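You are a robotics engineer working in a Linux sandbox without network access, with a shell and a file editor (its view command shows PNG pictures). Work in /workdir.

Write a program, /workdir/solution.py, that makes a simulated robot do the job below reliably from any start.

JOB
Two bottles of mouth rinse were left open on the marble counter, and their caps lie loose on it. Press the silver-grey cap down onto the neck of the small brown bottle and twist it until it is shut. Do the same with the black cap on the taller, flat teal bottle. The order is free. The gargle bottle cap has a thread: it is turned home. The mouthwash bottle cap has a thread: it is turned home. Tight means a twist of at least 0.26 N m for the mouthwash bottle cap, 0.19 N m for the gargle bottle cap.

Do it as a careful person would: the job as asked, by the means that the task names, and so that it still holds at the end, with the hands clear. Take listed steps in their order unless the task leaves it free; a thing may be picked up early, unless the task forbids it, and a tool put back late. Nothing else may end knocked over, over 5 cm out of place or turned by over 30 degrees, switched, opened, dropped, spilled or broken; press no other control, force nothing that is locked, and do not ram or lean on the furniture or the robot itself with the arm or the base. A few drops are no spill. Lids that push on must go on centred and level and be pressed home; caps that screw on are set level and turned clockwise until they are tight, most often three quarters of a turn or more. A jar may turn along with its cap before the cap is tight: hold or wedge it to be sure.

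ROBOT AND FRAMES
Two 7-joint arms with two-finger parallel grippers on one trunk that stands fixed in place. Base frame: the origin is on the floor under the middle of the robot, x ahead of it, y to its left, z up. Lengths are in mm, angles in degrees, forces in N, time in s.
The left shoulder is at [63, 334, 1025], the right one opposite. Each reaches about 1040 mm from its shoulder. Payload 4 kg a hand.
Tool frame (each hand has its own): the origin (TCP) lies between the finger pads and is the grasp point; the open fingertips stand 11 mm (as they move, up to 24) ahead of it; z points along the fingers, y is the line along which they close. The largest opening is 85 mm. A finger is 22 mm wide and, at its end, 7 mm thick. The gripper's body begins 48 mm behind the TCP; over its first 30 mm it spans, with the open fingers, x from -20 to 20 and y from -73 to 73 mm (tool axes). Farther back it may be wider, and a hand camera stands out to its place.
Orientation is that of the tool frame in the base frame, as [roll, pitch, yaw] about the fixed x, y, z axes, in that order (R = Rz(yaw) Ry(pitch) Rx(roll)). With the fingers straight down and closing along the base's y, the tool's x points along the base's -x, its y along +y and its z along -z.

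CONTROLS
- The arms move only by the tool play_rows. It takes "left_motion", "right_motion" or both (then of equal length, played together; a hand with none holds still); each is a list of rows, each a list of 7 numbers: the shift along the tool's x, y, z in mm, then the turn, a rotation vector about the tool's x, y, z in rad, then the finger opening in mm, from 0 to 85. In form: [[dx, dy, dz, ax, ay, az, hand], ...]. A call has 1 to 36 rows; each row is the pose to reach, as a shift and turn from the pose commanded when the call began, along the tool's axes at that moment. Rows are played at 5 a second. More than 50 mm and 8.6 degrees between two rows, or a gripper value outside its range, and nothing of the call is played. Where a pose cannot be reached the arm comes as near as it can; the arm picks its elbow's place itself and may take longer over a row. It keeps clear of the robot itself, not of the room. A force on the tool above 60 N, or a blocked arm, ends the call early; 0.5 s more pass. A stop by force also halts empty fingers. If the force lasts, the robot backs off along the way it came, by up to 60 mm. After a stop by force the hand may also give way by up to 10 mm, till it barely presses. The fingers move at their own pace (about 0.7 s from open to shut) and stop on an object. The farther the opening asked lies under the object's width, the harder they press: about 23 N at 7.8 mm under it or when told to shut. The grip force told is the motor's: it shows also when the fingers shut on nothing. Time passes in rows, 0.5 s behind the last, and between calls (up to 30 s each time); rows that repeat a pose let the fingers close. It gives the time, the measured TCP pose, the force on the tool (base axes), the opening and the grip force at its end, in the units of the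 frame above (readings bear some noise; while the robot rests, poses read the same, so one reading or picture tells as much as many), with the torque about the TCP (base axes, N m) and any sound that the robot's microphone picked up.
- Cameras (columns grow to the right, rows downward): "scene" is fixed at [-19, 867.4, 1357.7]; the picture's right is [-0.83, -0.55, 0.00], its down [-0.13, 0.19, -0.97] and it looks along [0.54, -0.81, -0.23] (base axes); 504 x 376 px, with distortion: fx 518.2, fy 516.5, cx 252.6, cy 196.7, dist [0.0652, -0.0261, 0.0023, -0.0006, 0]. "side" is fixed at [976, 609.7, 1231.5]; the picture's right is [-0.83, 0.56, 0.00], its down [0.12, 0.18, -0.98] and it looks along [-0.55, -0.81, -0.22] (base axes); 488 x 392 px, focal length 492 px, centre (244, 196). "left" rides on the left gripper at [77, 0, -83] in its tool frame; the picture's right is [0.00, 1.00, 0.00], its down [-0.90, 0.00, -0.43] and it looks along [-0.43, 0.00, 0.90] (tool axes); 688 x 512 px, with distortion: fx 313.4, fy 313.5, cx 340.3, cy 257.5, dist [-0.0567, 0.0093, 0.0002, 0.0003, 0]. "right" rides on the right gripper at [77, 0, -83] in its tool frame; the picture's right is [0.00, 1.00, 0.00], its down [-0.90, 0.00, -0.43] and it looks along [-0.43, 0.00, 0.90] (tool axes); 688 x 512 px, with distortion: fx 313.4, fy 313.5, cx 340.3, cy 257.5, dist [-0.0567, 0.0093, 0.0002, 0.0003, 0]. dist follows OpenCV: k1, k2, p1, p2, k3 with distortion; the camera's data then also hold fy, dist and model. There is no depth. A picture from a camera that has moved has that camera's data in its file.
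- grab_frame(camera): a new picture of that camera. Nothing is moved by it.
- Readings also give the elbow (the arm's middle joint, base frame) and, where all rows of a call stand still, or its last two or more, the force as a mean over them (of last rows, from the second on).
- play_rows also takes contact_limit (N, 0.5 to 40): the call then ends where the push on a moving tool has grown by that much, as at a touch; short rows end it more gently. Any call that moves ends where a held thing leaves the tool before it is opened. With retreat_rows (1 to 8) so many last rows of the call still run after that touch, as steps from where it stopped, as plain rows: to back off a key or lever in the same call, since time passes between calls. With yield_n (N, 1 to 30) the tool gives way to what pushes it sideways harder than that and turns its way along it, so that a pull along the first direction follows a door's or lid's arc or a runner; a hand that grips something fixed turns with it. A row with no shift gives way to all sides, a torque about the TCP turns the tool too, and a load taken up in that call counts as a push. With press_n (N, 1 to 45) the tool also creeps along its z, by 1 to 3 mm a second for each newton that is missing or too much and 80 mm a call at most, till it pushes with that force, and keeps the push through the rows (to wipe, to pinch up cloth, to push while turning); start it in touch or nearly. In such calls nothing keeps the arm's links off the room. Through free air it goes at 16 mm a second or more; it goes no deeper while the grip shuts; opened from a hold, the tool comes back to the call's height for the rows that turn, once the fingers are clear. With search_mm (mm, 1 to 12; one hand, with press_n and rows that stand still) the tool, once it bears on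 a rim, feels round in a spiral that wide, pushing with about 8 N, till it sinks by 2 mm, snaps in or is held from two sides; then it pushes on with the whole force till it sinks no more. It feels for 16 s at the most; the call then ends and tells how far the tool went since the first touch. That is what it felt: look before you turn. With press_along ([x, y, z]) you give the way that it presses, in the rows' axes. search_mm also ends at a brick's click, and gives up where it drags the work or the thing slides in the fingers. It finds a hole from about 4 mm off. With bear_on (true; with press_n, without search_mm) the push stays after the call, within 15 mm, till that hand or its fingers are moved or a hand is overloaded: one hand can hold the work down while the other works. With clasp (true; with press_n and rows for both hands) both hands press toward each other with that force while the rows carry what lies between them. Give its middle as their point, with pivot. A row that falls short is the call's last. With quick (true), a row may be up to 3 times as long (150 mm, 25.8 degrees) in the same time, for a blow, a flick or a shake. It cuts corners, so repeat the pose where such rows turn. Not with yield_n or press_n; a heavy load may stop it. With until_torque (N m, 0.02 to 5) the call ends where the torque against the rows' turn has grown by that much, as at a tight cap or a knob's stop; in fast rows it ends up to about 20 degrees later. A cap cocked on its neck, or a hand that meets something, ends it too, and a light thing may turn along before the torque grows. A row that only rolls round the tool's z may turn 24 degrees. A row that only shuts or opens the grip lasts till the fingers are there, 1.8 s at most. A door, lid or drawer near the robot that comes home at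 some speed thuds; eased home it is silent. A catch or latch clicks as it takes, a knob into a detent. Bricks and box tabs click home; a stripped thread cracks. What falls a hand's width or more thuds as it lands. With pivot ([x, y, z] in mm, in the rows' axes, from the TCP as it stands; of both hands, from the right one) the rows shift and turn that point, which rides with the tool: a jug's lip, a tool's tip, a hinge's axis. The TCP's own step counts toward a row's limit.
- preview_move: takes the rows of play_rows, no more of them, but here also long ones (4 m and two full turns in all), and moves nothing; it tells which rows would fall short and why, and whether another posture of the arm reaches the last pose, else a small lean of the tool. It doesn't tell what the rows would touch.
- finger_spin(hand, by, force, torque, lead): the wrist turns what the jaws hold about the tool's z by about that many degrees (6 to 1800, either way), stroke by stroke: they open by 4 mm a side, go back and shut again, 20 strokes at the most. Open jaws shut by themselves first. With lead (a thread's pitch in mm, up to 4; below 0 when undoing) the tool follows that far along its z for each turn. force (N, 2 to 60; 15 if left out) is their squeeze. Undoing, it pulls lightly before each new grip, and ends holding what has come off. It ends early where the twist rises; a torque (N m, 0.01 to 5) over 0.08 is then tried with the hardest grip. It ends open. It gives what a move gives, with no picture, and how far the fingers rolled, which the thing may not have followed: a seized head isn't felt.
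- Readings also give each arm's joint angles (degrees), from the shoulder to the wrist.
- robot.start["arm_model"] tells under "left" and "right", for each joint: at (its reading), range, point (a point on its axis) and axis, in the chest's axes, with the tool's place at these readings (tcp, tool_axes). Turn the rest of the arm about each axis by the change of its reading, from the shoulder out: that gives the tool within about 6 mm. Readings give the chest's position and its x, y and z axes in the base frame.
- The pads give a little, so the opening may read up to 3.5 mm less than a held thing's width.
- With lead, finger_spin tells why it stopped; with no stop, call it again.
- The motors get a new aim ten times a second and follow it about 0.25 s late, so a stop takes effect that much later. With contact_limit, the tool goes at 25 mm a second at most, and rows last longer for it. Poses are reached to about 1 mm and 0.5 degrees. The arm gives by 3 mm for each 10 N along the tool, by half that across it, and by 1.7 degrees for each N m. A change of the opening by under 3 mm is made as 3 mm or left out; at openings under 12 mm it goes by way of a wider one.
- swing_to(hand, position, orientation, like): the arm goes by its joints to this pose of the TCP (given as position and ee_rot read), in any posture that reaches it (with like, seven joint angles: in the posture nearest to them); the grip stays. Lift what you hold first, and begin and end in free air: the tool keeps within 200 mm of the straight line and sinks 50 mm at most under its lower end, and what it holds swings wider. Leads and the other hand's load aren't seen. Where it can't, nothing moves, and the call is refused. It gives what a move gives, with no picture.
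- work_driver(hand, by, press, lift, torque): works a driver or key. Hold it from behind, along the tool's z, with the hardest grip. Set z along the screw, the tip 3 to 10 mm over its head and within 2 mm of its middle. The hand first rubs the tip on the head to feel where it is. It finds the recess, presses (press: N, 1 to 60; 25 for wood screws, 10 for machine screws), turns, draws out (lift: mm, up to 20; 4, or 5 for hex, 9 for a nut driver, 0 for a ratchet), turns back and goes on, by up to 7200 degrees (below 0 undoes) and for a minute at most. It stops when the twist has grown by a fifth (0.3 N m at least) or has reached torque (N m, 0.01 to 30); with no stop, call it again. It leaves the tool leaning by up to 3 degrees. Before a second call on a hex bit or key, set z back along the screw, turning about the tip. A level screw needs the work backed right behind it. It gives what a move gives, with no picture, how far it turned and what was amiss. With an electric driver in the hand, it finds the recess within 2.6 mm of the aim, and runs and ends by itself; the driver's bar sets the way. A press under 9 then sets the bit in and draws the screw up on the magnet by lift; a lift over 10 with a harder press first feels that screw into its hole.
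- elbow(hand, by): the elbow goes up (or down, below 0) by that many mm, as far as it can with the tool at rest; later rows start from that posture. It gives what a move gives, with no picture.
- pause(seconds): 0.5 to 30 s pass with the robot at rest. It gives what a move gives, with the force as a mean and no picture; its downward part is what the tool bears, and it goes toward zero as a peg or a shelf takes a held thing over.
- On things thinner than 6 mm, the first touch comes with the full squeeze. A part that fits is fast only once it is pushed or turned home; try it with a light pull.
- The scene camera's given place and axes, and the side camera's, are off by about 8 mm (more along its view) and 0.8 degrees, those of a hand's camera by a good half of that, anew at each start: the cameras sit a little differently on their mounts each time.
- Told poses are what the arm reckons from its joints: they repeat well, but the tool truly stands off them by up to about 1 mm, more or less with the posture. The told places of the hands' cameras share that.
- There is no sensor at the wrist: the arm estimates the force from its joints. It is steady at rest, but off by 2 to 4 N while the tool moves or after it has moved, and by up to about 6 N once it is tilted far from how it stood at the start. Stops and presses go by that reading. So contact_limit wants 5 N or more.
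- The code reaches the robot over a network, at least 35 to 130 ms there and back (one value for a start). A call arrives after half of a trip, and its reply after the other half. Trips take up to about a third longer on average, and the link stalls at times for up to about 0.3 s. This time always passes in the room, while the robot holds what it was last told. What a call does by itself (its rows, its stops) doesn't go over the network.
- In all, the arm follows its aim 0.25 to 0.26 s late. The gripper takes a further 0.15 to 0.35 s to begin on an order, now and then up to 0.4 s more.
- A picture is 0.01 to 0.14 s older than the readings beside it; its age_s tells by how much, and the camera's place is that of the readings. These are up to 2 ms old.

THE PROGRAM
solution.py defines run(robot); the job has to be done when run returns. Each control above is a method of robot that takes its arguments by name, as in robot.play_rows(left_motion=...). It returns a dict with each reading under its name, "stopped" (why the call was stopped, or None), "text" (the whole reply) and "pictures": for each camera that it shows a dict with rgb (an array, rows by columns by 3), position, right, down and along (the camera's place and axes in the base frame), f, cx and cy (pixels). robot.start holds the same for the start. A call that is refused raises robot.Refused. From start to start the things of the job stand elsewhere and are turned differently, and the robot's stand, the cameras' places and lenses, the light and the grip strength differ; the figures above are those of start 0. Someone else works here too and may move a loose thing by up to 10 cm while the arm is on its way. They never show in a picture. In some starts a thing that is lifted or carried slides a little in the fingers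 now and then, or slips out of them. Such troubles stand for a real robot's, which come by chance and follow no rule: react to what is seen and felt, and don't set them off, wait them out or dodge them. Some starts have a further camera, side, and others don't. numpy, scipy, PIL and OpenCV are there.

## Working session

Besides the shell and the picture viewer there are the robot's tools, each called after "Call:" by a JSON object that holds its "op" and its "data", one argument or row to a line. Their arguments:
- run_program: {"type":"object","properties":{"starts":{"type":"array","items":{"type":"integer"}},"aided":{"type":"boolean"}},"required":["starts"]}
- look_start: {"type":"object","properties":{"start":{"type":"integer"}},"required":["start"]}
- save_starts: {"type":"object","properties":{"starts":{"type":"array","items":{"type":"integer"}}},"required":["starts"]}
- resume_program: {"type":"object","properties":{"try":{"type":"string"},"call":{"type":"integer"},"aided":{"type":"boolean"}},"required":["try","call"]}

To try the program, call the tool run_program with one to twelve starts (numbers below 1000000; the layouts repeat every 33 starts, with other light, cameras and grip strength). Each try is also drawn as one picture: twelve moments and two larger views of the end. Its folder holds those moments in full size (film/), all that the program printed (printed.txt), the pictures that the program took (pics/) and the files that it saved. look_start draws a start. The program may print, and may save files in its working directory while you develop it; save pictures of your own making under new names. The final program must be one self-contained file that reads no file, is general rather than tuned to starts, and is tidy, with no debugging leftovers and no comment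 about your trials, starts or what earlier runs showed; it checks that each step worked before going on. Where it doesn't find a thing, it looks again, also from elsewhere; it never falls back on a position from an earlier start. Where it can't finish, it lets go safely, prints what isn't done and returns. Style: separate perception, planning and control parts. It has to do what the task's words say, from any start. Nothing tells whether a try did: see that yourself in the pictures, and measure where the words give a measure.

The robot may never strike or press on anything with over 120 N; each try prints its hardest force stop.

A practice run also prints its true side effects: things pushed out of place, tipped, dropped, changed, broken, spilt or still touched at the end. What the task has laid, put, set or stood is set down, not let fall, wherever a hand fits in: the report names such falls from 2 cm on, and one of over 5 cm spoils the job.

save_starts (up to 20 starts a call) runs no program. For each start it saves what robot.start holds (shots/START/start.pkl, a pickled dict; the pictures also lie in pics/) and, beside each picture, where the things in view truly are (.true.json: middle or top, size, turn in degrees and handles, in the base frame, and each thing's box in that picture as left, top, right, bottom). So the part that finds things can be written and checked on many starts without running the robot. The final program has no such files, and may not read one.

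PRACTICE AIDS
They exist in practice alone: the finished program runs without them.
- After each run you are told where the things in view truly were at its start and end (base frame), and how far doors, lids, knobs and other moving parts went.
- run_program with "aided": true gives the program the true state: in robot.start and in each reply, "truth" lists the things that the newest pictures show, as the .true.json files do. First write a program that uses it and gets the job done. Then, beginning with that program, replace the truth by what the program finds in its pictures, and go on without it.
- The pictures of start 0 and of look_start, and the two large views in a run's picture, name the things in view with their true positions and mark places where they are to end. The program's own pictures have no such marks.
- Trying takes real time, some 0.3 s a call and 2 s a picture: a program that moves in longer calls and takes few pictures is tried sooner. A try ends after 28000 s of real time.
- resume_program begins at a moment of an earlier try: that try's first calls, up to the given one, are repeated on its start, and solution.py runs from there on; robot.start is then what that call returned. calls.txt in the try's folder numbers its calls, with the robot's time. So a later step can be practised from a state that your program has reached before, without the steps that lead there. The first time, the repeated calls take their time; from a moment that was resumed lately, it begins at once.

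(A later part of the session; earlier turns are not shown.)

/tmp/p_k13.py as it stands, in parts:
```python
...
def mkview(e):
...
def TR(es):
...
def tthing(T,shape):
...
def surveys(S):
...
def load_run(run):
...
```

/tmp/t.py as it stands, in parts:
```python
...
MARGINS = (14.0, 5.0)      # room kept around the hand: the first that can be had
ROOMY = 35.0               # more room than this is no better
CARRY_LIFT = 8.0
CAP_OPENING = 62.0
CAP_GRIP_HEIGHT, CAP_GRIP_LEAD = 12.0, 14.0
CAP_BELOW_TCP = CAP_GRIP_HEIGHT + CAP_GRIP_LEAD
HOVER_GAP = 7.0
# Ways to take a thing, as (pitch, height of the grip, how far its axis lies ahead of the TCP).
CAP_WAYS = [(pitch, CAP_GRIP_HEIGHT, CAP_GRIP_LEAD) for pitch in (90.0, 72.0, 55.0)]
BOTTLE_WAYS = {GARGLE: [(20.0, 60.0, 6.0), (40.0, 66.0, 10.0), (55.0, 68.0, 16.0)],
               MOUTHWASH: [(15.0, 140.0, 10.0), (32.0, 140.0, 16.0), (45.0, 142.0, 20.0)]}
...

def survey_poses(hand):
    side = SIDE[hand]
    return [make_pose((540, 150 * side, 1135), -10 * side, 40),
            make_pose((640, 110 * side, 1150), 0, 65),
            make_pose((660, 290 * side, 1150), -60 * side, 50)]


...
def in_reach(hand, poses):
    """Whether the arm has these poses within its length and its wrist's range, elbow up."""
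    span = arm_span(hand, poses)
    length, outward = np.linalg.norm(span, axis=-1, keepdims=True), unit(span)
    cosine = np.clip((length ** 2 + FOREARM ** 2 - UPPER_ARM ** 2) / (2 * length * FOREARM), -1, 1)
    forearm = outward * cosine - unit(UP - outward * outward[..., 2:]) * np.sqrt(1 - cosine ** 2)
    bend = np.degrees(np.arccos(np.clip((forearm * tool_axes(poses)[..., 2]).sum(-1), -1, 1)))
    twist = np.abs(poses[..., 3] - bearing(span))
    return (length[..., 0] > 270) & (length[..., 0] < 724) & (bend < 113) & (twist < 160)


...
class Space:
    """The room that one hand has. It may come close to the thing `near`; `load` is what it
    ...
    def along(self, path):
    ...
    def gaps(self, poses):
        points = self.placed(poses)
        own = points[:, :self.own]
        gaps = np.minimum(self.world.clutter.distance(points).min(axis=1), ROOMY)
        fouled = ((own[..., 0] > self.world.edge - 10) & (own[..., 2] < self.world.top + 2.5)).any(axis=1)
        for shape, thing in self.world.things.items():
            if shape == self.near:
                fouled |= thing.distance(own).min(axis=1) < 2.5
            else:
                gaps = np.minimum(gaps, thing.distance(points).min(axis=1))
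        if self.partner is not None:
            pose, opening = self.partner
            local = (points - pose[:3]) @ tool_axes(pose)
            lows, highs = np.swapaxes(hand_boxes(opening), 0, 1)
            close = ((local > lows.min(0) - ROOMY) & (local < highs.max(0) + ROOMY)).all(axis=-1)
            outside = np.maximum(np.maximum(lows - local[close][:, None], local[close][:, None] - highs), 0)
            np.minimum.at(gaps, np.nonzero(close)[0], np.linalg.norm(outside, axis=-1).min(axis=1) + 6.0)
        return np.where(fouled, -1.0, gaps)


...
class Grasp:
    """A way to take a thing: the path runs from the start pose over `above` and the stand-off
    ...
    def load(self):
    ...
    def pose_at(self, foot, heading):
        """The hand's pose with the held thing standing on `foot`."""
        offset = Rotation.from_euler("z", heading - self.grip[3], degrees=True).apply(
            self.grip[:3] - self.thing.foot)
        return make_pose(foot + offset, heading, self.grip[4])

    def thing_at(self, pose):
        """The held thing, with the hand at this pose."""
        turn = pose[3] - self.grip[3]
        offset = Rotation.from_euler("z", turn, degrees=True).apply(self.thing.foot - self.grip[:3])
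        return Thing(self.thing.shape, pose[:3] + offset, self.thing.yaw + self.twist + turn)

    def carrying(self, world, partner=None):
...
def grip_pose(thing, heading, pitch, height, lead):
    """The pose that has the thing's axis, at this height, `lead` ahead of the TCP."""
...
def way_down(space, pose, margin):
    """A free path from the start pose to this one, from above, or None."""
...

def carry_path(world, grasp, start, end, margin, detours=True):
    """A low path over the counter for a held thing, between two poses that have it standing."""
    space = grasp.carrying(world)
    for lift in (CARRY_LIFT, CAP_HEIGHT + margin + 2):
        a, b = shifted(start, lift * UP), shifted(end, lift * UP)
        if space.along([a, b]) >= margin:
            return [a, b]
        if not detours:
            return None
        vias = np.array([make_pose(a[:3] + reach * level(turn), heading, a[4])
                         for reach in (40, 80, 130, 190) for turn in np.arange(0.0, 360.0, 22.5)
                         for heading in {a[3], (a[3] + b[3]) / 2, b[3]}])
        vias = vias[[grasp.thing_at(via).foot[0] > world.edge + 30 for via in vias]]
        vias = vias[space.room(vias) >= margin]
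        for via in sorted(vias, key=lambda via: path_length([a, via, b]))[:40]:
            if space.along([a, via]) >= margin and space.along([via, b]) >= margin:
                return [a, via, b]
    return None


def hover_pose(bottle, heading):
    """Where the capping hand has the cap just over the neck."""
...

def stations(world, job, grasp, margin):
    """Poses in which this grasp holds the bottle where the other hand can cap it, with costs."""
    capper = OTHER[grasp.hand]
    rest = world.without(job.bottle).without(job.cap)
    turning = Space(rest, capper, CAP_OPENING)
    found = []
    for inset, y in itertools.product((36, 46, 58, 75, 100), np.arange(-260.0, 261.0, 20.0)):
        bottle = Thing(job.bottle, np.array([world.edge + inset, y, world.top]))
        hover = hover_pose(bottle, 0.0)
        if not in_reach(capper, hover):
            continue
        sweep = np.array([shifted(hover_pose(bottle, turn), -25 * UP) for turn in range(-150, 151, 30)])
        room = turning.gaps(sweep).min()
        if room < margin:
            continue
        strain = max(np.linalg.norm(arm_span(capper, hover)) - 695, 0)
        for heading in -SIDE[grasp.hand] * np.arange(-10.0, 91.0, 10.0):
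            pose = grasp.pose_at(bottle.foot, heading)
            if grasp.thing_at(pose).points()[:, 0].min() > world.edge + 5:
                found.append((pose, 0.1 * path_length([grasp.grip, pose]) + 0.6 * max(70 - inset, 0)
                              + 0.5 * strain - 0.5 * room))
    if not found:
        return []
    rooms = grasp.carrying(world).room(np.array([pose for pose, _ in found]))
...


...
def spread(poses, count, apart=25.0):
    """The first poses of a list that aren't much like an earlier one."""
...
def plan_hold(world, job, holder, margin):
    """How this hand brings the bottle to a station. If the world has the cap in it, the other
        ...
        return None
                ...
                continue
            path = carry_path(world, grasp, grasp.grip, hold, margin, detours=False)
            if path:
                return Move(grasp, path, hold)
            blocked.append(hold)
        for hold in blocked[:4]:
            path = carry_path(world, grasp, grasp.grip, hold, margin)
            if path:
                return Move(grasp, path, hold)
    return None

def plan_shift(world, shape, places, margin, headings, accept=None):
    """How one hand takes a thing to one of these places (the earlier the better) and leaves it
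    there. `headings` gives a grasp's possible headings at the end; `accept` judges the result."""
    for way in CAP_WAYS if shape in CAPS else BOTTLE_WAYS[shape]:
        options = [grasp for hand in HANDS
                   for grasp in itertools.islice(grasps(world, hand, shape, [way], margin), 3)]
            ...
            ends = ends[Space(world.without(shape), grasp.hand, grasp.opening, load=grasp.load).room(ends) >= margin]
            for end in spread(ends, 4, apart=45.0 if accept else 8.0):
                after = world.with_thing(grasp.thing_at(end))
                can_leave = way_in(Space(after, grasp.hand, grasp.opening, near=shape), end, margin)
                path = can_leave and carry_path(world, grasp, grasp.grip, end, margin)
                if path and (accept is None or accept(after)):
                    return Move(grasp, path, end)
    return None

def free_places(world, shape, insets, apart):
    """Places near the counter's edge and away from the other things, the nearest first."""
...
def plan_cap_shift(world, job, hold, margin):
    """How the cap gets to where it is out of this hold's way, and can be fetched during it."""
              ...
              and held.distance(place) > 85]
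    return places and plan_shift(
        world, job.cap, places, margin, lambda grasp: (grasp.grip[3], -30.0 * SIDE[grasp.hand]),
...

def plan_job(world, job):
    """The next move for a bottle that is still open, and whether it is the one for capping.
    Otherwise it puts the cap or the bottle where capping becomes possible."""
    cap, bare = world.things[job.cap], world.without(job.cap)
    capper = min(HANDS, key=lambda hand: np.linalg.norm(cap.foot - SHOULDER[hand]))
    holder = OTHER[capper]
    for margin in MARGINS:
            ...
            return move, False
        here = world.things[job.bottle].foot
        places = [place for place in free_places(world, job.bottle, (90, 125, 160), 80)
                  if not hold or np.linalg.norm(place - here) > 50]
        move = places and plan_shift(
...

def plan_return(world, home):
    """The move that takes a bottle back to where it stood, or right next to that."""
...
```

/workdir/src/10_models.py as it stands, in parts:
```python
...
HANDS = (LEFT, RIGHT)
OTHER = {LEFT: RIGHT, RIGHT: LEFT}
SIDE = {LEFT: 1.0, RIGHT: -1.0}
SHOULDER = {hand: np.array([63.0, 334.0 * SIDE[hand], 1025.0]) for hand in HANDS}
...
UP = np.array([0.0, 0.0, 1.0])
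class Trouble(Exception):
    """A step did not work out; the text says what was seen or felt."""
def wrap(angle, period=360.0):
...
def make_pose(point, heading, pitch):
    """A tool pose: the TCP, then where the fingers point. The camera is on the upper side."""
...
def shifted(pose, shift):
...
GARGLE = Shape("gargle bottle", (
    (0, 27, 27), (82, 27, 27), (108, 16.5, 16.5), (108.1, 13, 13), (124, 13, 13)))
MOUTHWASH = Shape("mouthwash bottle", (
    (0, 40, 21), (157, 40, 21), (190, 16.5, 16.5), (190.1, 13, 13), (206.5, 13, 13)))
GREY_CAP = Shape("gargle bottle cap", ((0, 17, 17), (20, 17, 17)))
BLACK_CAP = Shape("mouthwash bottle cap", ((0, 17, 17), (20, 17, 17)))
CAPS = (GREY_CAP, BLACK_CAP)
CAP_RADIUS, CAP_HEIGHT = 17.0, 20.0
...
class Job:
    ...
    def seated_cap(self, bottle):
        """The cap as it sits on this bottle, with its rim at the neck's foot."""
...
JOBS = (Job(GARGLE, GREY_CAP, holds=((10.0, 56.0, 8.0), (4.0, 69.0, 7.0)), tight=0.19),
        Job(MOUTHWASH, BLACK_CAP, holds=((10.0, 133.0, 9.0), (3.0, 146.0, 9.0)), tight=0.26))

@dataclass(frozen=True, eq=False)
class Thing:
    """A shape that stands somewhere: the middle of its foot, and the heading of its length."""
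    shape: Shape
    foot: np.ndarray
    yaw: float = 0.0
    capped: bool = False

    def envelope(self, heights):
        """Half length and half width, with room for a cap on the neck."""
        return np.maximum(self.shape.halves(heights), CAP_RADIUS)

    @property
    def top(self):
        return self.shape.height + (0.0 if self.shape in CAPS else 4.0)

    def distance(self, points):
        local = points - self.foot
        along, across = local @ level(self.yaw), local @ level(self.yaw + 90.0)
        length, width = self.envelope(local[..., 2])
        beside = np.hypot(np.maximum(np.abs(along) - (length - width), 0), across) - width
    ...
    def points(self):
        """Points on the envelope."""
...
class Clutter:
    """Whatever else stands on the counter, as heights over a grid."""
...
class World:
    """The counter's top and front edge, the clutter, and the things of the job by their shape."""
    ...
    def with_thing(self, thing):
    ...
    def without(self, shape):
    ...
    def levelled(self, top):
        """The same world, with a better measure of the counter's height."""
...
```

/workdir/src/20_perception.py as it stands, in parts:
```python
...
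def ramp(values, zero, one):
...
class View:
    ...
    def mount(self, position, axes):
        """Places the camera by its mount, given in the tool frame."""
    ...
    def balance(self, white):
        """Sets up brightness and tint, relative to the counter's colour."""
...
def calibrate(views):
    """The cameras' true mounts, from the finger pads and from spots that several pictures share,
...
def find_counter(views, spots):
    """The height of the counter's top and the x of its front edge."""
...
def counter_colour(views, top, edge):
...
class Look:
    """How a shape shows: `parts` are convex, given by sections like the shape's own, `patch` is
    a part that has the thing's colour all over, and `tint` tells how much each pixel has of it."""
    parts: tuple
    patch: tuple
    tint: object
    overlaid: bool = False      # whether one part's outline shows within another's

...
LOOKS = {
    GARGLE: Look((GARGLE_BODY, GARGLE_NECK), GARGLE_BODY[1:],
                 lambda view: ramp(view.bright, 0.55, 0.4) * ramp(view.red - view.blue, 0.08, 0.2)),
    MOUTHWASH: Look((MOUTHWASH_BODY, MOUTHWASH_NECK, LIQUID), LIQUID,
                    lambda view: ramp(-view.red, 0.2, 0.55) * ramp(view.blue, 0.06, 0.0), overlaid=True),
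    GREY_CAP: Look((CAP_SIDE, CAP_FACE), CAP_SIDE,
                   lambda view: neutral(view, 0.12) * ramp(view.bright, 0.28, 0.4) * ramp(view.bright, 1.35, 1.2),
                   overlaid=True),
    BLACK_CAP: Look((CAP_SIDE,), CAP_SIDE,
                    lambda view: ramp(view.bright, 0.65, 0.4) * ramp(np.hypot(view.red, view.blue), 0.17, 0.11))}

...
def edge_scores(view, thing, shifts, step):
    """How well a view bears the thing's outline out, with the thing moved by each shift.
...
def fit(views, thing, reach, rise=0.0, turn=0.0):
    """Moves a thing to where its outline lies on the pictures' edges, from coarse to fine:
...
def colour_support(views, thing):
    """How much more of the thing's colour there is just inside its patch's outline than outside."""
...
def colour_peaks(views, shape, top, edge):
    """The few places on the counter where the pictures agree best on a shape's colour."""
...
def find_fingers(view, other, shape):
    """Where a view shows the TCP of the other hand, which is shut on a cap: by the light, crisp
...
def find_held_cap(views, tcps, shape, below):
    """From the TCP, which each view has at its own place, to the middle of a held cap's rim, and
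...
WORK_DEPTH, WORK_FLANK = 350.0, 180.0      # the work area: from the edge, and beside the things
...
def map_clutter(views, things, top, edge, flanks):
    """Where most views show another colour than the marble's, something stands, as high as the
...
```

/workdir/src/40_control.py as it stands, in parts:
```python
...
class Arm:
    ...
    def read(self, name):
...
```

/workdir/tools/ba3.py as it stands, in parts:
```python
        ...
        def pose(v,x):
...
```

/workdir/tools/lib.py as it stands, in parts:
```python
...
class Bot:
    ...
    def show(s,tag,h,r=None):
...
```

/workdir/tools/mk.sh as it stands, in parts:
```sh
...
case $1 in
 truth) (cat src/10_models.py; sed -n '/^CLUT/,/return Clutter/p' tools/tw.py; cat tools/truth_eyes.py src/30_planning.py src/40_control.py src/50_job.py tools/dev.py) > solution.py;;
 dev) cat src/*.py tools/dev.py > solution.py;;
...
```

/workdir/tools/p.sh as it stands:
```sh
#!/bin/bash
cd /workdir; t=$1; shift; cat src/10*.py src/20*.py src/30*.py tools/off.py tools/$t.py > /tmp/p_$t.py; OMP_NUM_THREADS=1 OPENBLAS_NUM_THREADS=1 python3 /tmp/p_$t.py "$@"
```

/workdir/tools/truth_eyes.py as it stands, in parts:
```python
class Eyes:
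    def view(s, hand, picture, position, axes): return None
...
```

```bash
cd /workdir && python3 - <<'E'
p='src/20_perception.py'; s=open(p).read()
s=s.replace('''    a part that has the thing's colour all over, and `tint` tells how much each pixel has of it."""
    parts: tuple
    patch: tuple
    tint: object
''','''    a part that has the thing's colour all over, `tint` tells how much each pixel has of it, and
    `telling` is the colour support that tells the thing from all else on the counter."""
    parts: tuple
    patch: tuple
    tint: object
    telling: float
''')
s=s.replace('''ramp(view.red - view.blue, 0.08, 0.2)),''','''ramp(view.red - view.blue, 0.08, 0.2), 0.16),''')
s=s.replace('''ramp(view.blue, 0.06, 0.0), overlaid=True),''','''ramp(view.blue, 0.06, 0.0), 0.16, overlaid=True),''')
s=s.replace('''ramp(view.bright, 1.35, 1.2),
                   overlaid=True),''','''ramp(view.bright, 1.35, 1.2),
                   0.47, overlaid=True),''')
s=s.replace('''ramp(np.hypot(view.red, view.blue), 0.17, 0.11))}''','''ramp(np.hypot(view.red, view.blue), 0.17, 0.11),
                    0.45)}''')
s+='''

# ---- all of it together ----

CLEAR_OUTLINE = 0.32       # the least edge score of a thing that is really there
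TRACKING_REACH = 20.0


class Eyes:
    """Tells from the hands' pictures where things are. The first survey sets it up."""

    def __init__(self):
        self.mounts = self.whites = self.plane = self.edge = self.flanks = None

    def set_up(self, views):
        self.mounts, spots = calibrate(views)
        self.plane, self.edge = find_counter(views, spots)
        self.whites = {hand: counter_colour([view for view in views if view.hand == hand], self.plane, self.edge)
                       for hand in HANDS}

    def prepare(self, view):
        view.mount(*self.mounts[view.hand])
        view.balance(self.whites[view.hand])
        return view

    def search(self, views, shape):
        """The thing of this shape that stands on the counter, or None."""
        fits = [fit(views, Thing(shape, foot), 12.0, turn=90.0)
                for foot in colour_peaks(views, shape, self.plane, self.edge)]
        supports = [colour_support(views, thing) * (score > CLEAR_OUTLINE) for thing, score in fits]
        if supports and max(supports) > LOOKS[shape].telling:
            return fits[np.argmax(supports)][0]
        return None

    def survey(self, views, before):
        """The world as both hands' pictures show it. `before` is the last one, if there is one:
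        it has the better measure of the counter's height, and the turns that don't show."""
        if self.whites is None:
            self.set_up(views)
        views, things = [self.prepare(view) for view in views], []
        for job in JOBS:
            bottle = self.search(views, job.bottle)
            if bottle and self.wears_cap(views, job, bottle):
                things.append(fit(views, replace(bottle, capped=True), 4.0, turn=10.0)[0])
            else:
                things += filter(None, (bottle, self.search(views, job.cap)))
        if not things:
            raise Trouble("neither bottles nor caps show")
        sides = [thing.foot[1] for thing in things]
        flanks = self.flanks or (min(sides) - WORK_FLANK, max(sides) + WORK_FLANK)
        if len(things) == 2 * len(JOBS):
            self.flanks = flanks
        world = World(self.plane, self.edge, map_clutter(views, things, self.plane, self.edge, flanks))
        for thing in things:
            known = before.things.get(thing.shape, thing) if before else thing
            world = world.with_thing(replace(thing, yaw=known.yaw + thing.shape.is_flat * wrap(thing.yaw - known.yaw, 180)))
        return world.levelled(before.top) if before else world

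    @staticmethod
    def wears_cap(views, job, bottle):
        return colour_support(views, job.seated_cap(bottle)) > 0.3

    @staticmethod
    def track(view, thing, close):
        """The thing near where it is expected, or None. From close by, a bottle's height shows, too."""
        rise = 4.0 if close and thing.shape not in CAPS else 0.0
        seen, score = fit([view], thing, TRACKING_REACH, rise, turn=10.0)
        there = score > CLEAR_OUTLINE and colour_support([view], seen) > 0.1
        return seen if there and np.linalg.norm(seen.foot - thing.foot) < TRACKING_REACH + 5.0 else None

    @staticmethod
    def held_cap(holder_view, capper_view, shape, below):
        """The middle of a held cap's rim as the holder sees it, and the way to there from the TCP."""
        tcp = find_fingers(holder_view, capper_view, shape)
        offset, score = find_held_cap([holder_view, capper_view], [tcp, capper_view.tool_position], shape, below)
        if score < 0.25:
            raise Trouble(f"the {shape.name} doesn't show in the fingers")
        return tcp + offset, offset

    @staticmethod
    def cap_gap(view, job, bottle):
        """How far above its seat the cap is on a bottle, as the holder sees it."""
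        lifts = np.arange(-3.0, 9.0, 0.2)
        return lifts[edge_scores(view, job.seated_cap(bottle), lifts[:, None] * UP, 0.2).argmax()]
'''
open(p,'w').write(s)

p='src/30_planning.py'; s=open(p).read()
s=s.replace("CARRY_LIFT = 8.0\n","CARRY_LIFT = 14.0\n")
s=s.replace("HOVER_GAP = 7.0\n","HOVER_GAP = 7.0\nFIRST_TURN = 104.0         # that catches the thread, half of it to either side of the holder's heading\n")
s=s.replace('''def survey_poses(hand):
    side = SIDE[hand]
    return [make_pose((540, 150 * side, 1135), -10 * side, 40),
            make_pose((640, 110 * side, 1150), 0, 65),
            make_pose((660, 290 * side, 1150), -60 * side, 50)]
''','''def survey_poses(hand, elsewhere):
    """Three poses from which a hand overlooks the counter, out of two such sets."""
    usual = [(540, 150, 1135, -10, 40), (640, 110, 1150, 0, 65), (660, 290, 1150, -60, 50)]
    others = [(520, 60, 1150, 12, 48), (590, 200, 1170, -25, 62), (690, 230, 1145, -35, 55)]
    return np.array(others if elsewhere else usual) * (1, SIDE[hand], 1, SIDE[hand], 1)
''')
s=s.replace("np.linalg.norm(outside, axis=-1).min(axis=1) + 6.0)","np.linalg.norm(outside, axis=-1).min(axis=1) - 4.0)")
s=s.replace('''        return make_pose(foot + offset, heading, self.grip[4])''','''        return make_pose((*(foot + offset)[:2], self.grip[2]), heading, self.grip[4])''')
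s=s.replace('''        return Thing(self.thing.shape, pose[:3] + offset, self.thing.yaw + self.twist + turn)''','''        return replace(self.thing, foot=pose[:3] + offset, yaw=self.thing.yaw + self.twist + turn)''')
s=s.replace('''def carry_path(world, grasp, start, end, margin, detours=True):
    """A low path over the counter for a held thing, between two poses that have it standing."""
    space = grasp.carrying(world)
    for lift in (CARRY_LIFT, CAP_HEIGHT + margin + 2):
        a, b = shifted(start, lift * UP), shifted(end, lift * UP)
        if space.along([a, b]) >= margin:
            return [a, b]
''','''@dataclass(frozen=True, eq=False)
class Move:
    """Take a thing with `grasp`, lift it, carry it through the poses of `path` and set it down."""
    grasp: Grasp
    path: list
    lift: float

    @property
    def end(self):
        return shifted(self.path[-1], -self.lift * UP)


def plan_carry(world, grasp, end, margin, detours=True):
    """A move low over the counter, to a pose that has the held thing standing, or None."""
    space = grasp.carrying(world)
    for lift in (CARRY_LIFT, CAP_HEIGHT + margin + 2):
        a, b = shifted(grasp.grip, lift * UP), shifted(end, lift * UP)
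        if space.along([a, b]) >= margin:
            return Move(grasp, [a, b], lift)
''')
s=s.replace("                return [a, via, b]\n","                return Move(grasp, [a, via, b], lift)\n")
s=s.replace('''@dataclass(frozen=True, eq=False)
class Move:
    """Take a thing with `grasp` and carry it along `path`; the hand ends at `end`."""
    grasp: Grasp
    path: list
    end: np.ndarray


''','')
s=s.replace('''            path = carry_path(world, grasp, grasp.grip, hold, margin, detours=False)
            if path:
                return Move(grasp, path, hold)
''','''            move = plan_carry(world, grasp, hold, margin, detours=False)
            if move:
                return move
''')
s=s.replace('''            path = carry_path(world, grasp, grasp.grip, hold, margin)
            if path:
                return Move(grasp, path, hold)
''','''            move = plan_carry(world, grasp, hold, margin)
            if move:
                return move
''')
s=s.replace('''                path = can_leave and carry_path(world, grasp, grasp.grip, end, margin)
                if path and (accept is None or accept(after)):
                    return Move(grasp, path, end)
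''','''                move = can_leave and plan_carry(world, grasp, end, margin)
                if move and (accept is None or accept(after)):
                    return move
''')
s=s.replace('''            pose = grasp.pose_at(bottle.foot, heading)
            if grasp.thing_at(pose).points()[:, 0].min() > world.edge + 5:
''','''            pose = grasp.pose_at(bottle.foot, heading)
            turns = np.array([hover_pose(bottle, heading + way * FIRST_TURN / 2) for way in (-1, 1)])
            if in_reach(capper, turns).all() and grasp.thing_at(pose).points()[:, 0].min() > world.edge + 5:
''')
s=s.replace("(twist < 160)","(twist < 150)")
s=s.replace('''def stations(world''','''def plan_regrip(world, job, holder, hold):
    """The capping hand's grasp of a cap that already sits on the held bottle's neck."""
    bottle = world.things[job.bottle]
    space = Space(world, OTHER[holder], CAP_OPENING, job.bottle, partner=(hold, job.bottle.width))
    grip = grip_pose(job.seated_cap(bottle), hold[3], *CAP_WAYS[0])
    for margin in MARGINS:
        path = way_down(space, shifted(hover_pose(bottle, hold[3]), 8 * UP), margin)
        if path:
            return Grasp(OTHER[holder], job.seated_cap(bottle), CAP_OPENING, [*path, grip])
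    raise Trouble(f"there is no room to reach the {job.cap.name} on its bottle")


def stations(world''')
s=s.replace('''    """The next move for a bottle that is still open, and whether it is the one for capping.
    Otherwise it puts the cap or the bottle where capping becomes possible."""
    cap, bare = world.things[job.cap], world.without(job.cap)
    capper = min(HANDS, key=lambda hand: np.linalg.norm(cap.foot - SHOULDER[hand]))
''','''    """The next move for a bottle that isn't shut yet, and whether it is the one for capping.
    Otherwise it puts the cap or the bottle where capping becomes possible."""
    bottle, cap, bare = world.things.get(job.bottle), world.things.get(job.cap), world.without(job.cap)
    if not bottle or not (cap or bottle.capped):
        raise Trouble(f"the {(job.cap if bottle else job.bottle).name} doesn't show")
    capper = min(HANDS, key=lambda hand: np.linalg.norm((cap or bottle).foot - SHOULDER[hand]))
''')
s=s.replace('''        here = world.things[job.bottle].foot
        places = [place for place in free_places(world, job.bottle, (90, 125, 160), 80)
                  if not hold or np.linalg.norm(place - here) > 50]''','''        places = [place for place in free_places(world, job.bottle, (90, 125, 160), 80)
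                  if not hold or np.linalg.norm(place - bottle.foot) > 50]''')
open(p,'w').write(s)
E
cat src/10_models.py src/30_planning.py tools/tw.py tools/t1.py > /tmp/t.py; export OMP_NUM_THREADS=1 OPENBLAS_NUM_THREADS=1; (python3 /tmp/t.py 'range(0,10)' > /tmp/a.txt 2>&1 & python3 /tmp/t.py 'range(10,20)' > /tmp/b.txt 2>&1; wait); cat /tmp/a.txt /tmp/b.txt
```

```text
0 620 1s garg r h=-1 p=10 tw=0 c=-25 ->[38. 81.],-10 n=2 up=14
0 620 4s mout r h=62 p=15 tw=-21 c=-16 ->[150. -58.],-10 n=2 up=14 | mout l h=-10 p=15 tw=0 c=-32 ->[ 80. -58.],-10 n=2 up=14 | moutC r h=14 p=72 tw=0 c=-19 ->[  41. -331.],14 n=2 up=14 | mout l h=-10 p=10 tw=0 c=-32 ->[  38. -197.],-20 n=2 up=14 | RET mout r h=-10 p=32 tw=0 c=-30 ->[159. -69.],83 n=2 up=14
1 570.0 1s garg r h=-9 p=10 tw=0 c=-23 ->[67. 79.],10 n=2 up=14
1 570.0 1s mout l h=-2 p=10 tw=0 c=-31 ->[ 37. -58.],-10 n=2 up=14
2 520.0 1s garg r h=15 p=10 tw=0 c=-25 ->[67. 79.],10 n=2 up=14
2 520.0 1s mout l h=-47 p=10 tw=0 c=-33 ->[ 69. -53.],-50 n=2 up=14
3 570.0 1s garg r h=11 p=10 tw=0 c=-30 ->[67. 79.],10 n=2 up=14
3 570.0 1s mout l h=-67 p=10 tw=8 c=-7 ->[ 42. -52.],-60 n=2 up=14
4 570.0 1s garg r h=-10 p=10 tw=0 c=-25 ->[67. 79.],10 n=2 up=14
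4 570.0 2s mout l h=-56 p=32 tw=0 c=-30 ->[147. -58.],-10 n=2 up=14 | mout l h=-10 p=10 tw=0 c=-32 ->[ 38. -57.],-20 n=2 up=14 | RET mout l h=-10 p=32 tw=0 c=-32 ->[184. -38.],-56 n=2 up=14
5 620 2s garg r h=42 p=10 tw=0 c=-30 ->[ 51. 257.],20 n=2 up=36
5 620 2s moutC r h=-16 p=72 tw=0 c=-30 ->[  41. -329.],-16 n=2 up=14 | mout l h=-29 p=10 tw=0 c=-35 ->[  39. -194.],-40 n=2 up=14
6 570.0 2s garg r h=-14 p=10 tw=0 c=-18 ->[50. 39.],10 n=2 up=14
6 570.0 2s mout l h=-70 p=15 tw=21 c=1 ->[ 150. -118.],-10 n=2 up=14 | mout l h=-10 p=10 tw=0 c=-31 ->[  49. -118.],-10 n=2 up=14 | RET mout l h=-10 p=32 tw=0 c=-31 ->[ 184. -102.],-81 n=2 up=14
7 570.0 2s garg r h=19 p=10 tw=0 c=-27 ->[51. 37.],20 n=2 up=14
7 570.0 1s mout l h=-13 p=10 tw=0 c=-32 ->[  50. -117.],-20 n=2 up=14
8 570.0 1s garg r h=30 p=10 tw=0 c=-35 ->[68. 76.],30 n=2 up=14
8 570.0 2s mout r h=53 p=15 tw=-21 c=-17 ->[150. -88.],-10 n=2 up=14 | mout l h=-10 p=10 tw=0 c=-32 ->[ 37. -60.],0 n=2 up=14 | RET mout r h=-10 p=32 tw=0 c=-30 ->[ 170. -126.],74 n=2 up=14
9 570.0 1s garg r h=19 p=10 tw=0 c=-34 ->[68. 77.],20 n=2 up=14
9 570.0 1s mout l h=-49 p=10 tw=0 c=-33 ->[ 42. -52.],-60 n=2 up=14
10 570.0 1s garg r h=2 p=10 tw=0 c=-16 ->[67. 80.],0 n=2 up=14
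10 570.0 1s mout l h=-47 p=10 tw=15 c=-23 ->[ 42. -52.],-60 n=2 up=14
11 520.0 1s garg r h=14 p=10 tw=0 c=-24 ->[92. 79.],10 n=2 up=14
11 520.0 1s mout l h=-16 p=10 tw=8 c=-27 ->[ 66. -58.],-10 n=2 up=14
12 570.0 1s garg r h=30 p=10 tw=0 c=-35 ->[68. 76.],30 n=2 up=14
12 570.0 1s mout l h=-4 p=10 tw=0 c=-31 ->[ 37. -58.],-10 n=2 up=14
13 620 1s garg r h=41 p=10 tw=0 c=-30 ->[ 51. 257.],20 n=2 up=36
13 620 2s moutC r h=-26 p=90 tw=0 c=-29 ->[ 45. -30.],30 n=3 up=14 | mout l h=26 p=10 tw=-21 c=-14 ->[  37. -222.],10 n=2 up=14
14 620 2s garg r h=28 p=10 tw=0 c=-35 ->[ 51. 257.],20 n=2 up=36
14 620 3s mout r h=59 p=15 tw=-8 c=-24 ->[150. -88.],-10 n=2 up=14 | mout l h=-10 p=15 tw=0 c=-32 ->[115. -28.],-10 n=2 up=14 | moutC r h=-16 p=72 tw=0 c=-30 ->[  41. -329.],-16 n=2 up=14 | mout l h=-10 p=10 tw=0 c=-32 ->[  38. -197.],-20 n=2 up=14 | RET mout r h=-10 p=32 tw=0 c=-30 ->[ 161. -130.],67 n=2 up=14
15 570.0 1s garg r h=41 p=10 tw=0 c=-30 ->[52. 35.],40 n=2 up=14
15 570.0 1s mout l h=-44 p=10 tw=21 c=-4 ->[  50. -116.],-30 n=2 up=14
16 570.0 1s garg r h=27 p=10 tw=0 c=-35 ->[51. 36.],30 n=2 up=14
16 570.0 2s mout l h=-86 p=32 tw=0 c=-21 ->[ 147. -148.],-10 n=2 up=14 | mout l h=-10 p=10 tw=0 c=-31 ->[  49. -118.],-10 n=2 up=14 | RET mout l h=-10 p=32 tw=0 c=-31 ->[ 189. -132.],-86 n=2 up=14
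17 620.0 2s garg r h=28 p=4 tw=0 c=-28 ->[ 68. 239.],10 n=3 up=36
17 620.0 6s mout l h=-38 p=15 tw=0 c=-34 ->[150. -88.],-10 n=2 up=14 | mout l h=-10 p=15 tw=0 c=-32 ->[ 150. -148.],-10 n=2 up=14 | moutC r h=0 p=72 tw=0 c=-25 ->[ 61. -62.],30 n=3 up=36 | mout l h=-10 p=10 tw=0 c=-31 ->[  49. -262.],10 n=2 up=14 | RET mout l h=-10 p=15 tw=0 c=-31 ->[ 141. -134.],-38 n=2 up=14
18 570.0 1s garg r h=-10 p=10 tw=0 c=-11 ->[67. 79.],10 n=2 up=14
18 570.0 2s mout l h=-60 p=32 tw=0 c=-24 ->[147. -58.],-10 n=2 up=14 | mout l h=-10 p=10 tw=0 c=-32 ->[ 38. -57.],-20 n=2 up=14 | RET mout l h=-10 p=32 tw=0 c=-32 ->[185. -26.],-60 n=2 up=14
19 620 2s garg r h=32 p=4 tw=0 c=-26 ->[ 68. 260.],0 n=3 up=36
19 620 5s mout r h=6 p=15 tw=0 c=-33 ->[150. -88.],-10 n=2 up=14 | mout l h=-10 p=15 tw=0 c=-32 ->[150. -28.],-10 n=2 up=14 | moutC r h=-16 p=72 tw=0 c=-30 ->[  41. -329.],-16 n=2 up=14 | mout l h=-10 p=10 tw=0 c=-32 ->[  38. -197.],-20 n=2 up=14 | RET mout l h=-10 p=15 tw=0 c=-32 ->[184. -50.],6 n=2 up=14
```

```bash
cd /workdir && cat > tools/k14.py <<'E'
M={}
for run in ['010_start2','010_start5','012_start0','012_start3','012_start6','012_start7']:
    S=surveys(load_run(run))[0]; t=time.time(); E=Eyes(); w=E.survey([mkview(e) for e in S],None); T=TR(S)
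    print(run,w.top,w.edge,E.flanks,[(th.foot-tthing(T,s).foot).round(1) for s,th in w.things.items()],f'{time.time()-t:.0f}s',flush=True)
    M[run]=(w.edge,w.top,T['mouthwash bottle cap']['centre'][1]+170,w.clutter.corner,w.clutter.heights)
pickle.dump(M,open('tools/maps.pkl','wb'))
E
tools/p.sh k14
cat > tools/tw.py <<'E'
# worlds for offline planner tests, with clutter maps that the program made (appended after the sources)
import pickle
MAPS=pickle.load(open('/workdir/tools/maps.pkl','rb'))
def truth_clutter(edge,dy,top=850.):
    e,t,d,corner,H=min(MAPS.values(),key=lambda m:abs(m[0]-edge)+0.5*abs(m[2]-dy))
    return Clutter(corner+(edge-e,dy-d,top-t),H)
E
python3 - <<'E'
p='src/30_planning.py'; s=open(p).read()
a=s.index("def plan_job("); b=s.index("def plan_return(")
s=s[:a]+'''def plan_start(world, job, holder, margin):
    """With the bottle where it is: the move to a station or, failing that, the cap's move that
    clears the way to one. None if there is neither."""
    move = plan_hold(world, job, holder, margin) or plan_hold(world, job, OTHER[holder], margin)
    if move or job.cap not in world.things:
        return move
    hold = plan_hold(world.without(job.cap), job, holder, margin)
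    return hold and plan_cap_shift(world, job, hold, margin)


def plan_job(world, job):
    """The next move for a bottle that isn't shut yet, and whether it is the one for capping.
    Otherwise it puts the cap or the bottle where capping becomes possible."""
    bottle, cap = world.things.get(job.bottle), world.things.get(job.cap)
    if not bottle or not (cap or bottle.capped):
        raise Trouble(f"the {(job.cap if bottle else job.bottle).name} doesn't show")
    holder = max(HANDS, key=lambda hand: np.linalg.norm((cap or bottle).foot - SHOULDER[hand]))
    for margin in MARGINS:
        move = plan_start(world, job, holder, margin)
        if move:
            return move, move.grasp.thing is bottle
        move = plan_shift(world, job.bottle, free_places(world, job.bottle, (90, 125, 160), 80), margin,
                          lambda grasp: (-10.0 * SIDE[holder], -30.0 * SIDE[grasp.hand]),
                          lambda after: plan_start(after, job, holder, margin))
        if move:
            return move, False
    raise Trouble(f"there is no room to take the {job.bottle.name} and its cap")


'''+s[b:]
s=s.replace('''    for way in CAP_WAYS if shape in CAPS else BOTTLE_WAYS[shape]:
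        options''','''    if not places:
        return None
    for way in CAP_WAYS if shape in CAPS else BOTTLE_WAYS[shape]:
        options''').replace("    return places and plan_shift(","    return plan_shift(")
s=s.replace("spread(ends, 4, apart=45.0 if accept else 8.0)","spread(ends, 5, apart=45.0 if accept else 8.0)")
open(p,'w').write(s)
E
cat src/10_models.py src/30_planning.py tools/tw.py tools/t1.py > /tmp/t.py; export OMP_NUM_THREADS=1 OPENBLAS_NUM_THREADS=1; (python3 /tmp/t.py 'range(0,11)' > /tmp/a.txt 2>&1 & python3 /tmp/t.py 'range(11,20)' > /tmp/b.txt 2>&1; wait); cat /tmp/a.txt /tmp/b.txt
```

```text
010_start2 848.9209979737925 522.0 (np.float64(-350.75), np.float64(349.0)) [array([ 1.5,  0. , -1.1]), array([ 0.5, -1. , -1.1]), array([ 0.8, -0.5, -1.1]), array([ 1.2, -0.8, -1.1])] 9s
010_start5 848.6152354475832 618.0 (np.float64(-348.25), np.float64(351.5)) [array([ 1. ,  0.5, -1.4]), array([ 0.5,  1.5, -1.4]), array([-1. ,  0.2, -1.4]), array([-1. ,  1.8, -1.4])] 8s
012_start0 849.3450861468139 620.0 (np.float64(-350.0), np.float64(349.0)) [array([ 0.8, -0.2, -0.7]), array([ 0.2, -1. , -0.7]), array([ 0. ,  0.2, -0.7]), array([ 1. ,  0. , -0.7])] 8s
012_start3 849.8619624272758 570.0 (np.float64(-350.25), np.float64(348.75)) [array([-0.2, -0.5, -0.1]), array([-0.5, -1.2, -0.1]), array([-0.5, -0.2, -0.1]), array([ 0.5, -0.2, -0.1])] 6s
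012_start6 853.1365936622846 572.0 (np.float64(-399.0), np.float64(298.25)) [array([ 0.2, -0.5,  3.1]), array([ 1.2, -1.8,  3.1]), array([-0.2,  1. ,  3.1]), array([1.8, 1. , 3.1])] 8s
012_start7 851.6400770520763 572.0 (np.float64(-399.5), np.float64(298.25)) [array([ 1. , -1. ,  1.6]), array([ 1.2, -1.8,  1.6]), array([ 0. , -0.8,  1.6]), array([1. , 0.5, 1.6])] 8s
Traceback (most recent call last):
  File "/tmp/t.py", line 689, in <module>
    if __name__=='__main__' and len(sys.argv)>1:
                                    ^^^
NameError: name 'sys' is not defined. Did you forget to import 'sys'?
Traceback (most recent call last):
  File "/tmp/t.py", line 689, in <module>
    if __name__=='__main__' and len(sys.argv)>1:
                                    ^^^
NameError: name 'sys' is not defined. Did you forget to import 'sys'?
```

```bash
cd /workdir && cat >> tools/tw.py <<'E'
import json,time,sys
np.set_printoptions(precision=0,suppress=True,linewidth=170)
E
head -3 tools/t1.py; cat > tools/t.sh <<'E'
#!/bin/bash
# t.sh TEST argA argB : two halves in parallel
cd /workdir; cat src/10_models.py src/30_planning.py tools/tw.py tools/t1.py > /tmp/t.py; [ $1 != t1 ] && cat src/10_models.py src/30_planning.py tools/tw.py <(sed '/^if __name__/,$d' tools/t1.py) tools/$1.py > /tmp/t.py
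export OMP_NUM_THREADS=1 OPENBLAS_NUM_THREADS=1; (python3 /tmp/t.py "$2" > /tmp/a.txt 2>&1 & python3 /tmp/t.py "$3" > /tmp/b.txt 2>&1; wait); cat /tmp/a.txt /tmp/b.txt
E
chmod +x tools/t.sh; tools/t.sh t1 'range(0,11)' 'range(11,20)'
```

```text
def desc(m,w): return f"{m.grasp.thing.shape.name[:4]}{'C' if m.grasp.thing.shape in CAPS else ''} {m.grasp.hand[0]} h={m.grasp.grip[3]:.0f} p={m.grasp.grip[4]:.0f} tw={m.grasp.twist:.0f} c={m.grasp.cost:.0f} ->{m.end[:2]-(w.edge,0)},{m.end[3]:.0f} n={len(m.path)} up={m.path[0][2]-m.grasp.grip[2]:.0f}"
def simulate(w,tag):
    for job in JOBS:
Traceback (most recent call last):
  File "/tmp/t.py", line 692, in <module>
    for s in eval(sys.argv[1]): simulate(truth_world(s),s)
                                         ^^^^^^^^^^^
NameError: name 'truth_world' is not defined
Traceback (most recent call last):
  File "/tmp/t.py", line 692, in <module>
    for s in eval(sys.argv[1]): simulate(truth_world(s),s)
                                         ^^^^^^^^^^^
NameError: name 'truth_world' is not defined
```

```bash
cd /workdir && cat >> tools/tw.py <<'E'
LAY=json.load(open('/workdir/tools/layouts.json'))
def truth_world(s):
    l=LAY[str(s)]; e,dy=l['edge'],l['dy']
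    T=[Thing(GARGLE,np.array([*l['g'],850.])),Thing(MOUTHWASH,np.array([*l['m'],850.]),l['yaw']),Thing(GREY_CAP,np.array([e+90,170+dy,850.])),Thing(BLACK_CAP,np.array([e+80,-170+dy,850.]))]
    return World(850.,e,truth_clutter(e,dy),{t.shape:t for t in T})
E
tools/t.sh t1 'range(0,11)' 'range(11,20)'
```

```text
0 620 1s garg r h=-1 p=10 tw=0 c=-25 ->[38. 81.],-10 n=2 up=14
0 620 12s mout r h=62 p=32 tw=-21 c=0 ->[148. -67.],30 n=2 up=14 | moutC r h=14 p=72 tw=0 c=-35 ->[ 41. -31.],14 n=3 up=36 | mout l h=30 p=10 tw=0 c=-26 ->[  37. -222.],10 n=2 up=14 | RET mout r h=30 p=32 tw=0 c=-34 ->[159. -57.],83 n=2 up=14
1 570.0 1s garg r h=-9 p=10 tw=0 c=-23 ->[67. 79.],10 n=2 up=14
1 570.0 1s mout l h=-2 p=10 tw=0 c=-31 ->[ 37. -58.],-10 n=2 up=14
2 520.0 1s garg r h=15 p=10 tw=0 c=-25 ->[67. 79.],10 n=2 up=14
2 520.0 1s mout l h=-47 p=10 tw=0 c=-33 ->[ 69. -53.],-50 n=2 up=14
3 570.0 1s garg r h=11 p=10 tw=0 c=-30 ->[67. 79.],10 n=2 up=14
3 570.0 1s mout l h=-67 p=10 tw=8 c=-8 ->[ 42. -52.],-60 n=2 up=14
4 570.0 1s garg r h=-10 p=10 tw=0 c=-25 ->[67. 79.],10 n=2 up=14
4 570.0 2s mout l h=-56 p=32 tw=0 c=-30 ->[147. -58.],-10 n=2 up=14 | mout l h=-10 p=10 tw=0 c=-32 ->[ 38. -57.],-20 n=2 up=14 | RET mout l h=-10 p=32 tw=0 c=-32 ->[184. -38.],-56 n=2 up=14
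5 620 1s garg r h=42 p=10 tw=0 c=-30 ->[41. 74.],50 n=2 up=14
5 620 285s mout r h=-29 p=15 tw=0 c=-28 ->[152. -95.],30 n=2 up=14 | moutC r h=-96 p=90 tw=0 c=-6 ->[ 45. -60.],-96 n=3 up=14 | mout l h=22 p=10 tw=-8 c=-22 ->[  37. -240.],0 n=2 up=14 | RET mout r h=30 p=15 tw=0 c=-33 ->[188. -80.],-29 n=2 up=14
6 570.0 1s garg r h=-14 p=10 tw=0 c=-18 ->[50. 39.],10 n=2 up=14
6 570.0 2s mout l h=-70 p=15 tw=21 c=1 ->[ 150. -118.],-10 n=2 up=14 | mout l h=-10 p=10 tw=0 c=-31 ->[  49. -118.],-10 n=2 up=14 | RET mout l h=-10 p=32 tw=0 c=-31 ->[ 184. -102.],-81 n=2 up=14
7 570.0 1s garg r h=19 p=10 tw=0 c=-27 ->[51. 37.],20 n=2 up=14
7 570.0 1s mout l h=-13 p=10 tw=0 c=-32 ->[  50. -117.],-20 n=2 up=14
8 570.0 1s garg r h=30 p=10 tw=0 c=-35 ->[68. 76.],30 n=2 up=14
8 570.0 2s mout l h=-91 p=32 tw=15 c=-17 ->[147. -88.],-10 n=2 up=14 | mout l h=-10 p=10 tw=0 c=-32 ->[ 37. -60.],0 n=2 up=14 | RET mout l h=-10 p=15 tw=0 c=-32 ->[ 154. -123.],-88 n=2 up=14
9 570.0 1s garg r h=19 p=10 tw=0 c=-34 ->[68. 77.],20 n=2 up=14
9 570.0 1s mout l h=-49 p=10 tw=0 c=-33 ->[ 42. -52.],-60 n=2 up=14
10 570.0 1s garg r h=2 p=10 tw=0 c=-16 ->[67. 80.],0 n=2 up=14
10 570.0 1s mout l h=-47 p=10 tw=15 c=-23 ->[ 42. -52.],-60 n=2 up=14
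11 520.0 1s garg r h=14 p=10 tw=0 c=-24 ->[92. 79.],10 n=2 up=14
11 520.0 1s mout l h=-16 p=10 tw=8 c=-27 ->[ 66. -58.],-10 n=2 up=14
12 570.0 1s garg r h=30 p=10 tw=0 c=-35 ->[68. 76.],30 n=2 up=14
12 570.0 1s mout l h=-4 p=10 tw=0 c=-31 ->[ 37. -58.],-10 n=2 up=14
13 620 1s garg r h=41 p=10 tw=0 c=-30 ->[41. 74.],50 n=2 up=14
13 620 4s moutC r h=14 p=72 tw=0 c=-35 ->[ 41. -31.],14 n=2 up=14 | mout l h=26 p=10 tw=-21 c=-14 ->[  37. -222.],10 n=2 up=14
14 620 1s garg r h=28 p=10 tw=0 c=-35 ->[40. 75.],40 n=2 up=14
14 620 180s mout r h=46 p=32 tw=-21 c=12 ->[148. -97.],30 n=2 up=14 | moutC r h=-96 p=90 tw=0 c=-6 ->[ 45. -60.],-96 n=3 up=14 | mout l h=22 p=10 tw=-8 c=-22 ->[  37. -240.],0 n=2 up=14 | RET mout r h=30 p=45 tw=0 c=-33 ->[ 160. -131.],67 n=2 up=14
15 570.0 1s garg r h=41 p=10 tw=0 c=-30 ->[52. 35.],40 n=2 up=14
15 570.0 1s mout l h=-44 p=10 tw=21 c=-4 ->[  50. -116.],-30 n=2 up=14
16 570.0 1s garg r h=27 p=10 tw=0 c=-35 ->[51. 36.],30 n=2 up=14
16 570.0 2s mout l h=-86 p=32 tw=0 c=-21 ->[ 147. -148.],-10 n=2 up=14 | mout l h=-10 p=10 tw=0 c=-31 ->[  49. -118.],-10 n=2 up=14 | RET mout l h=-10 p=32 tw=0 c=-31 ->[ 189. -132.],-86 n=2 up=14
17 620.0 1s garg r h=28 p=4 tw=0 c=-28 ->[30. 37.],30 n=2 up=14
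17 620.0 41s mout r h=-38 p=15 tw=0 c=-27 ->[ 152. -155.],30 n=2 up=14 | moutC r h=-10 p=72 tw=0 c=-22 ->[ 41. -29.],-10 n=3 up=14 | mout l h=15 p=10 tw=-15 c=-19 ->[  49. -262.],10 n=2 up=14 | RET mout r h=30 p=15 tw=0 c=-33 ->[ 141. -134.],-38 n=2 up=14
18 570.0 1s garg r h=-10 p=10 tw=0 c=-11 ->[67. 79.],10 n=2 up=14
18 570.0 2s mout l h=-60 p=32 tw=0 c=-24 ->[147. -58.],-10 n=2 up=14 | mout l h=-10 p=10 tw=0 c=-32 ->[ 38. -57.],-20 n=2 up=14 | RET mout l h=-10 p=32 tw=0 c=-32 ->[185. -26.],-60 n=2 up=14
19 620 1s garg r h=32 p=4 tw=0 c=-26 ->[41. 76.],40 n=2 up=14
19 620 9s mout r h=6 p=15 tw=0 c=-33 ->[152. -65.],30 n=2 up=14 | moutC r h=14 p=72 tw=0 c=-35 ->[ 41. -31.],14 n=3 up=36 | mout l h=30 p=10 tw=0 c=-26 ->[  37. -222.],10 n=2 up=14 | RET mout r h=30 p=15 tw=0 c=-34 ->[184. -50.],6 n=2 up=14
```

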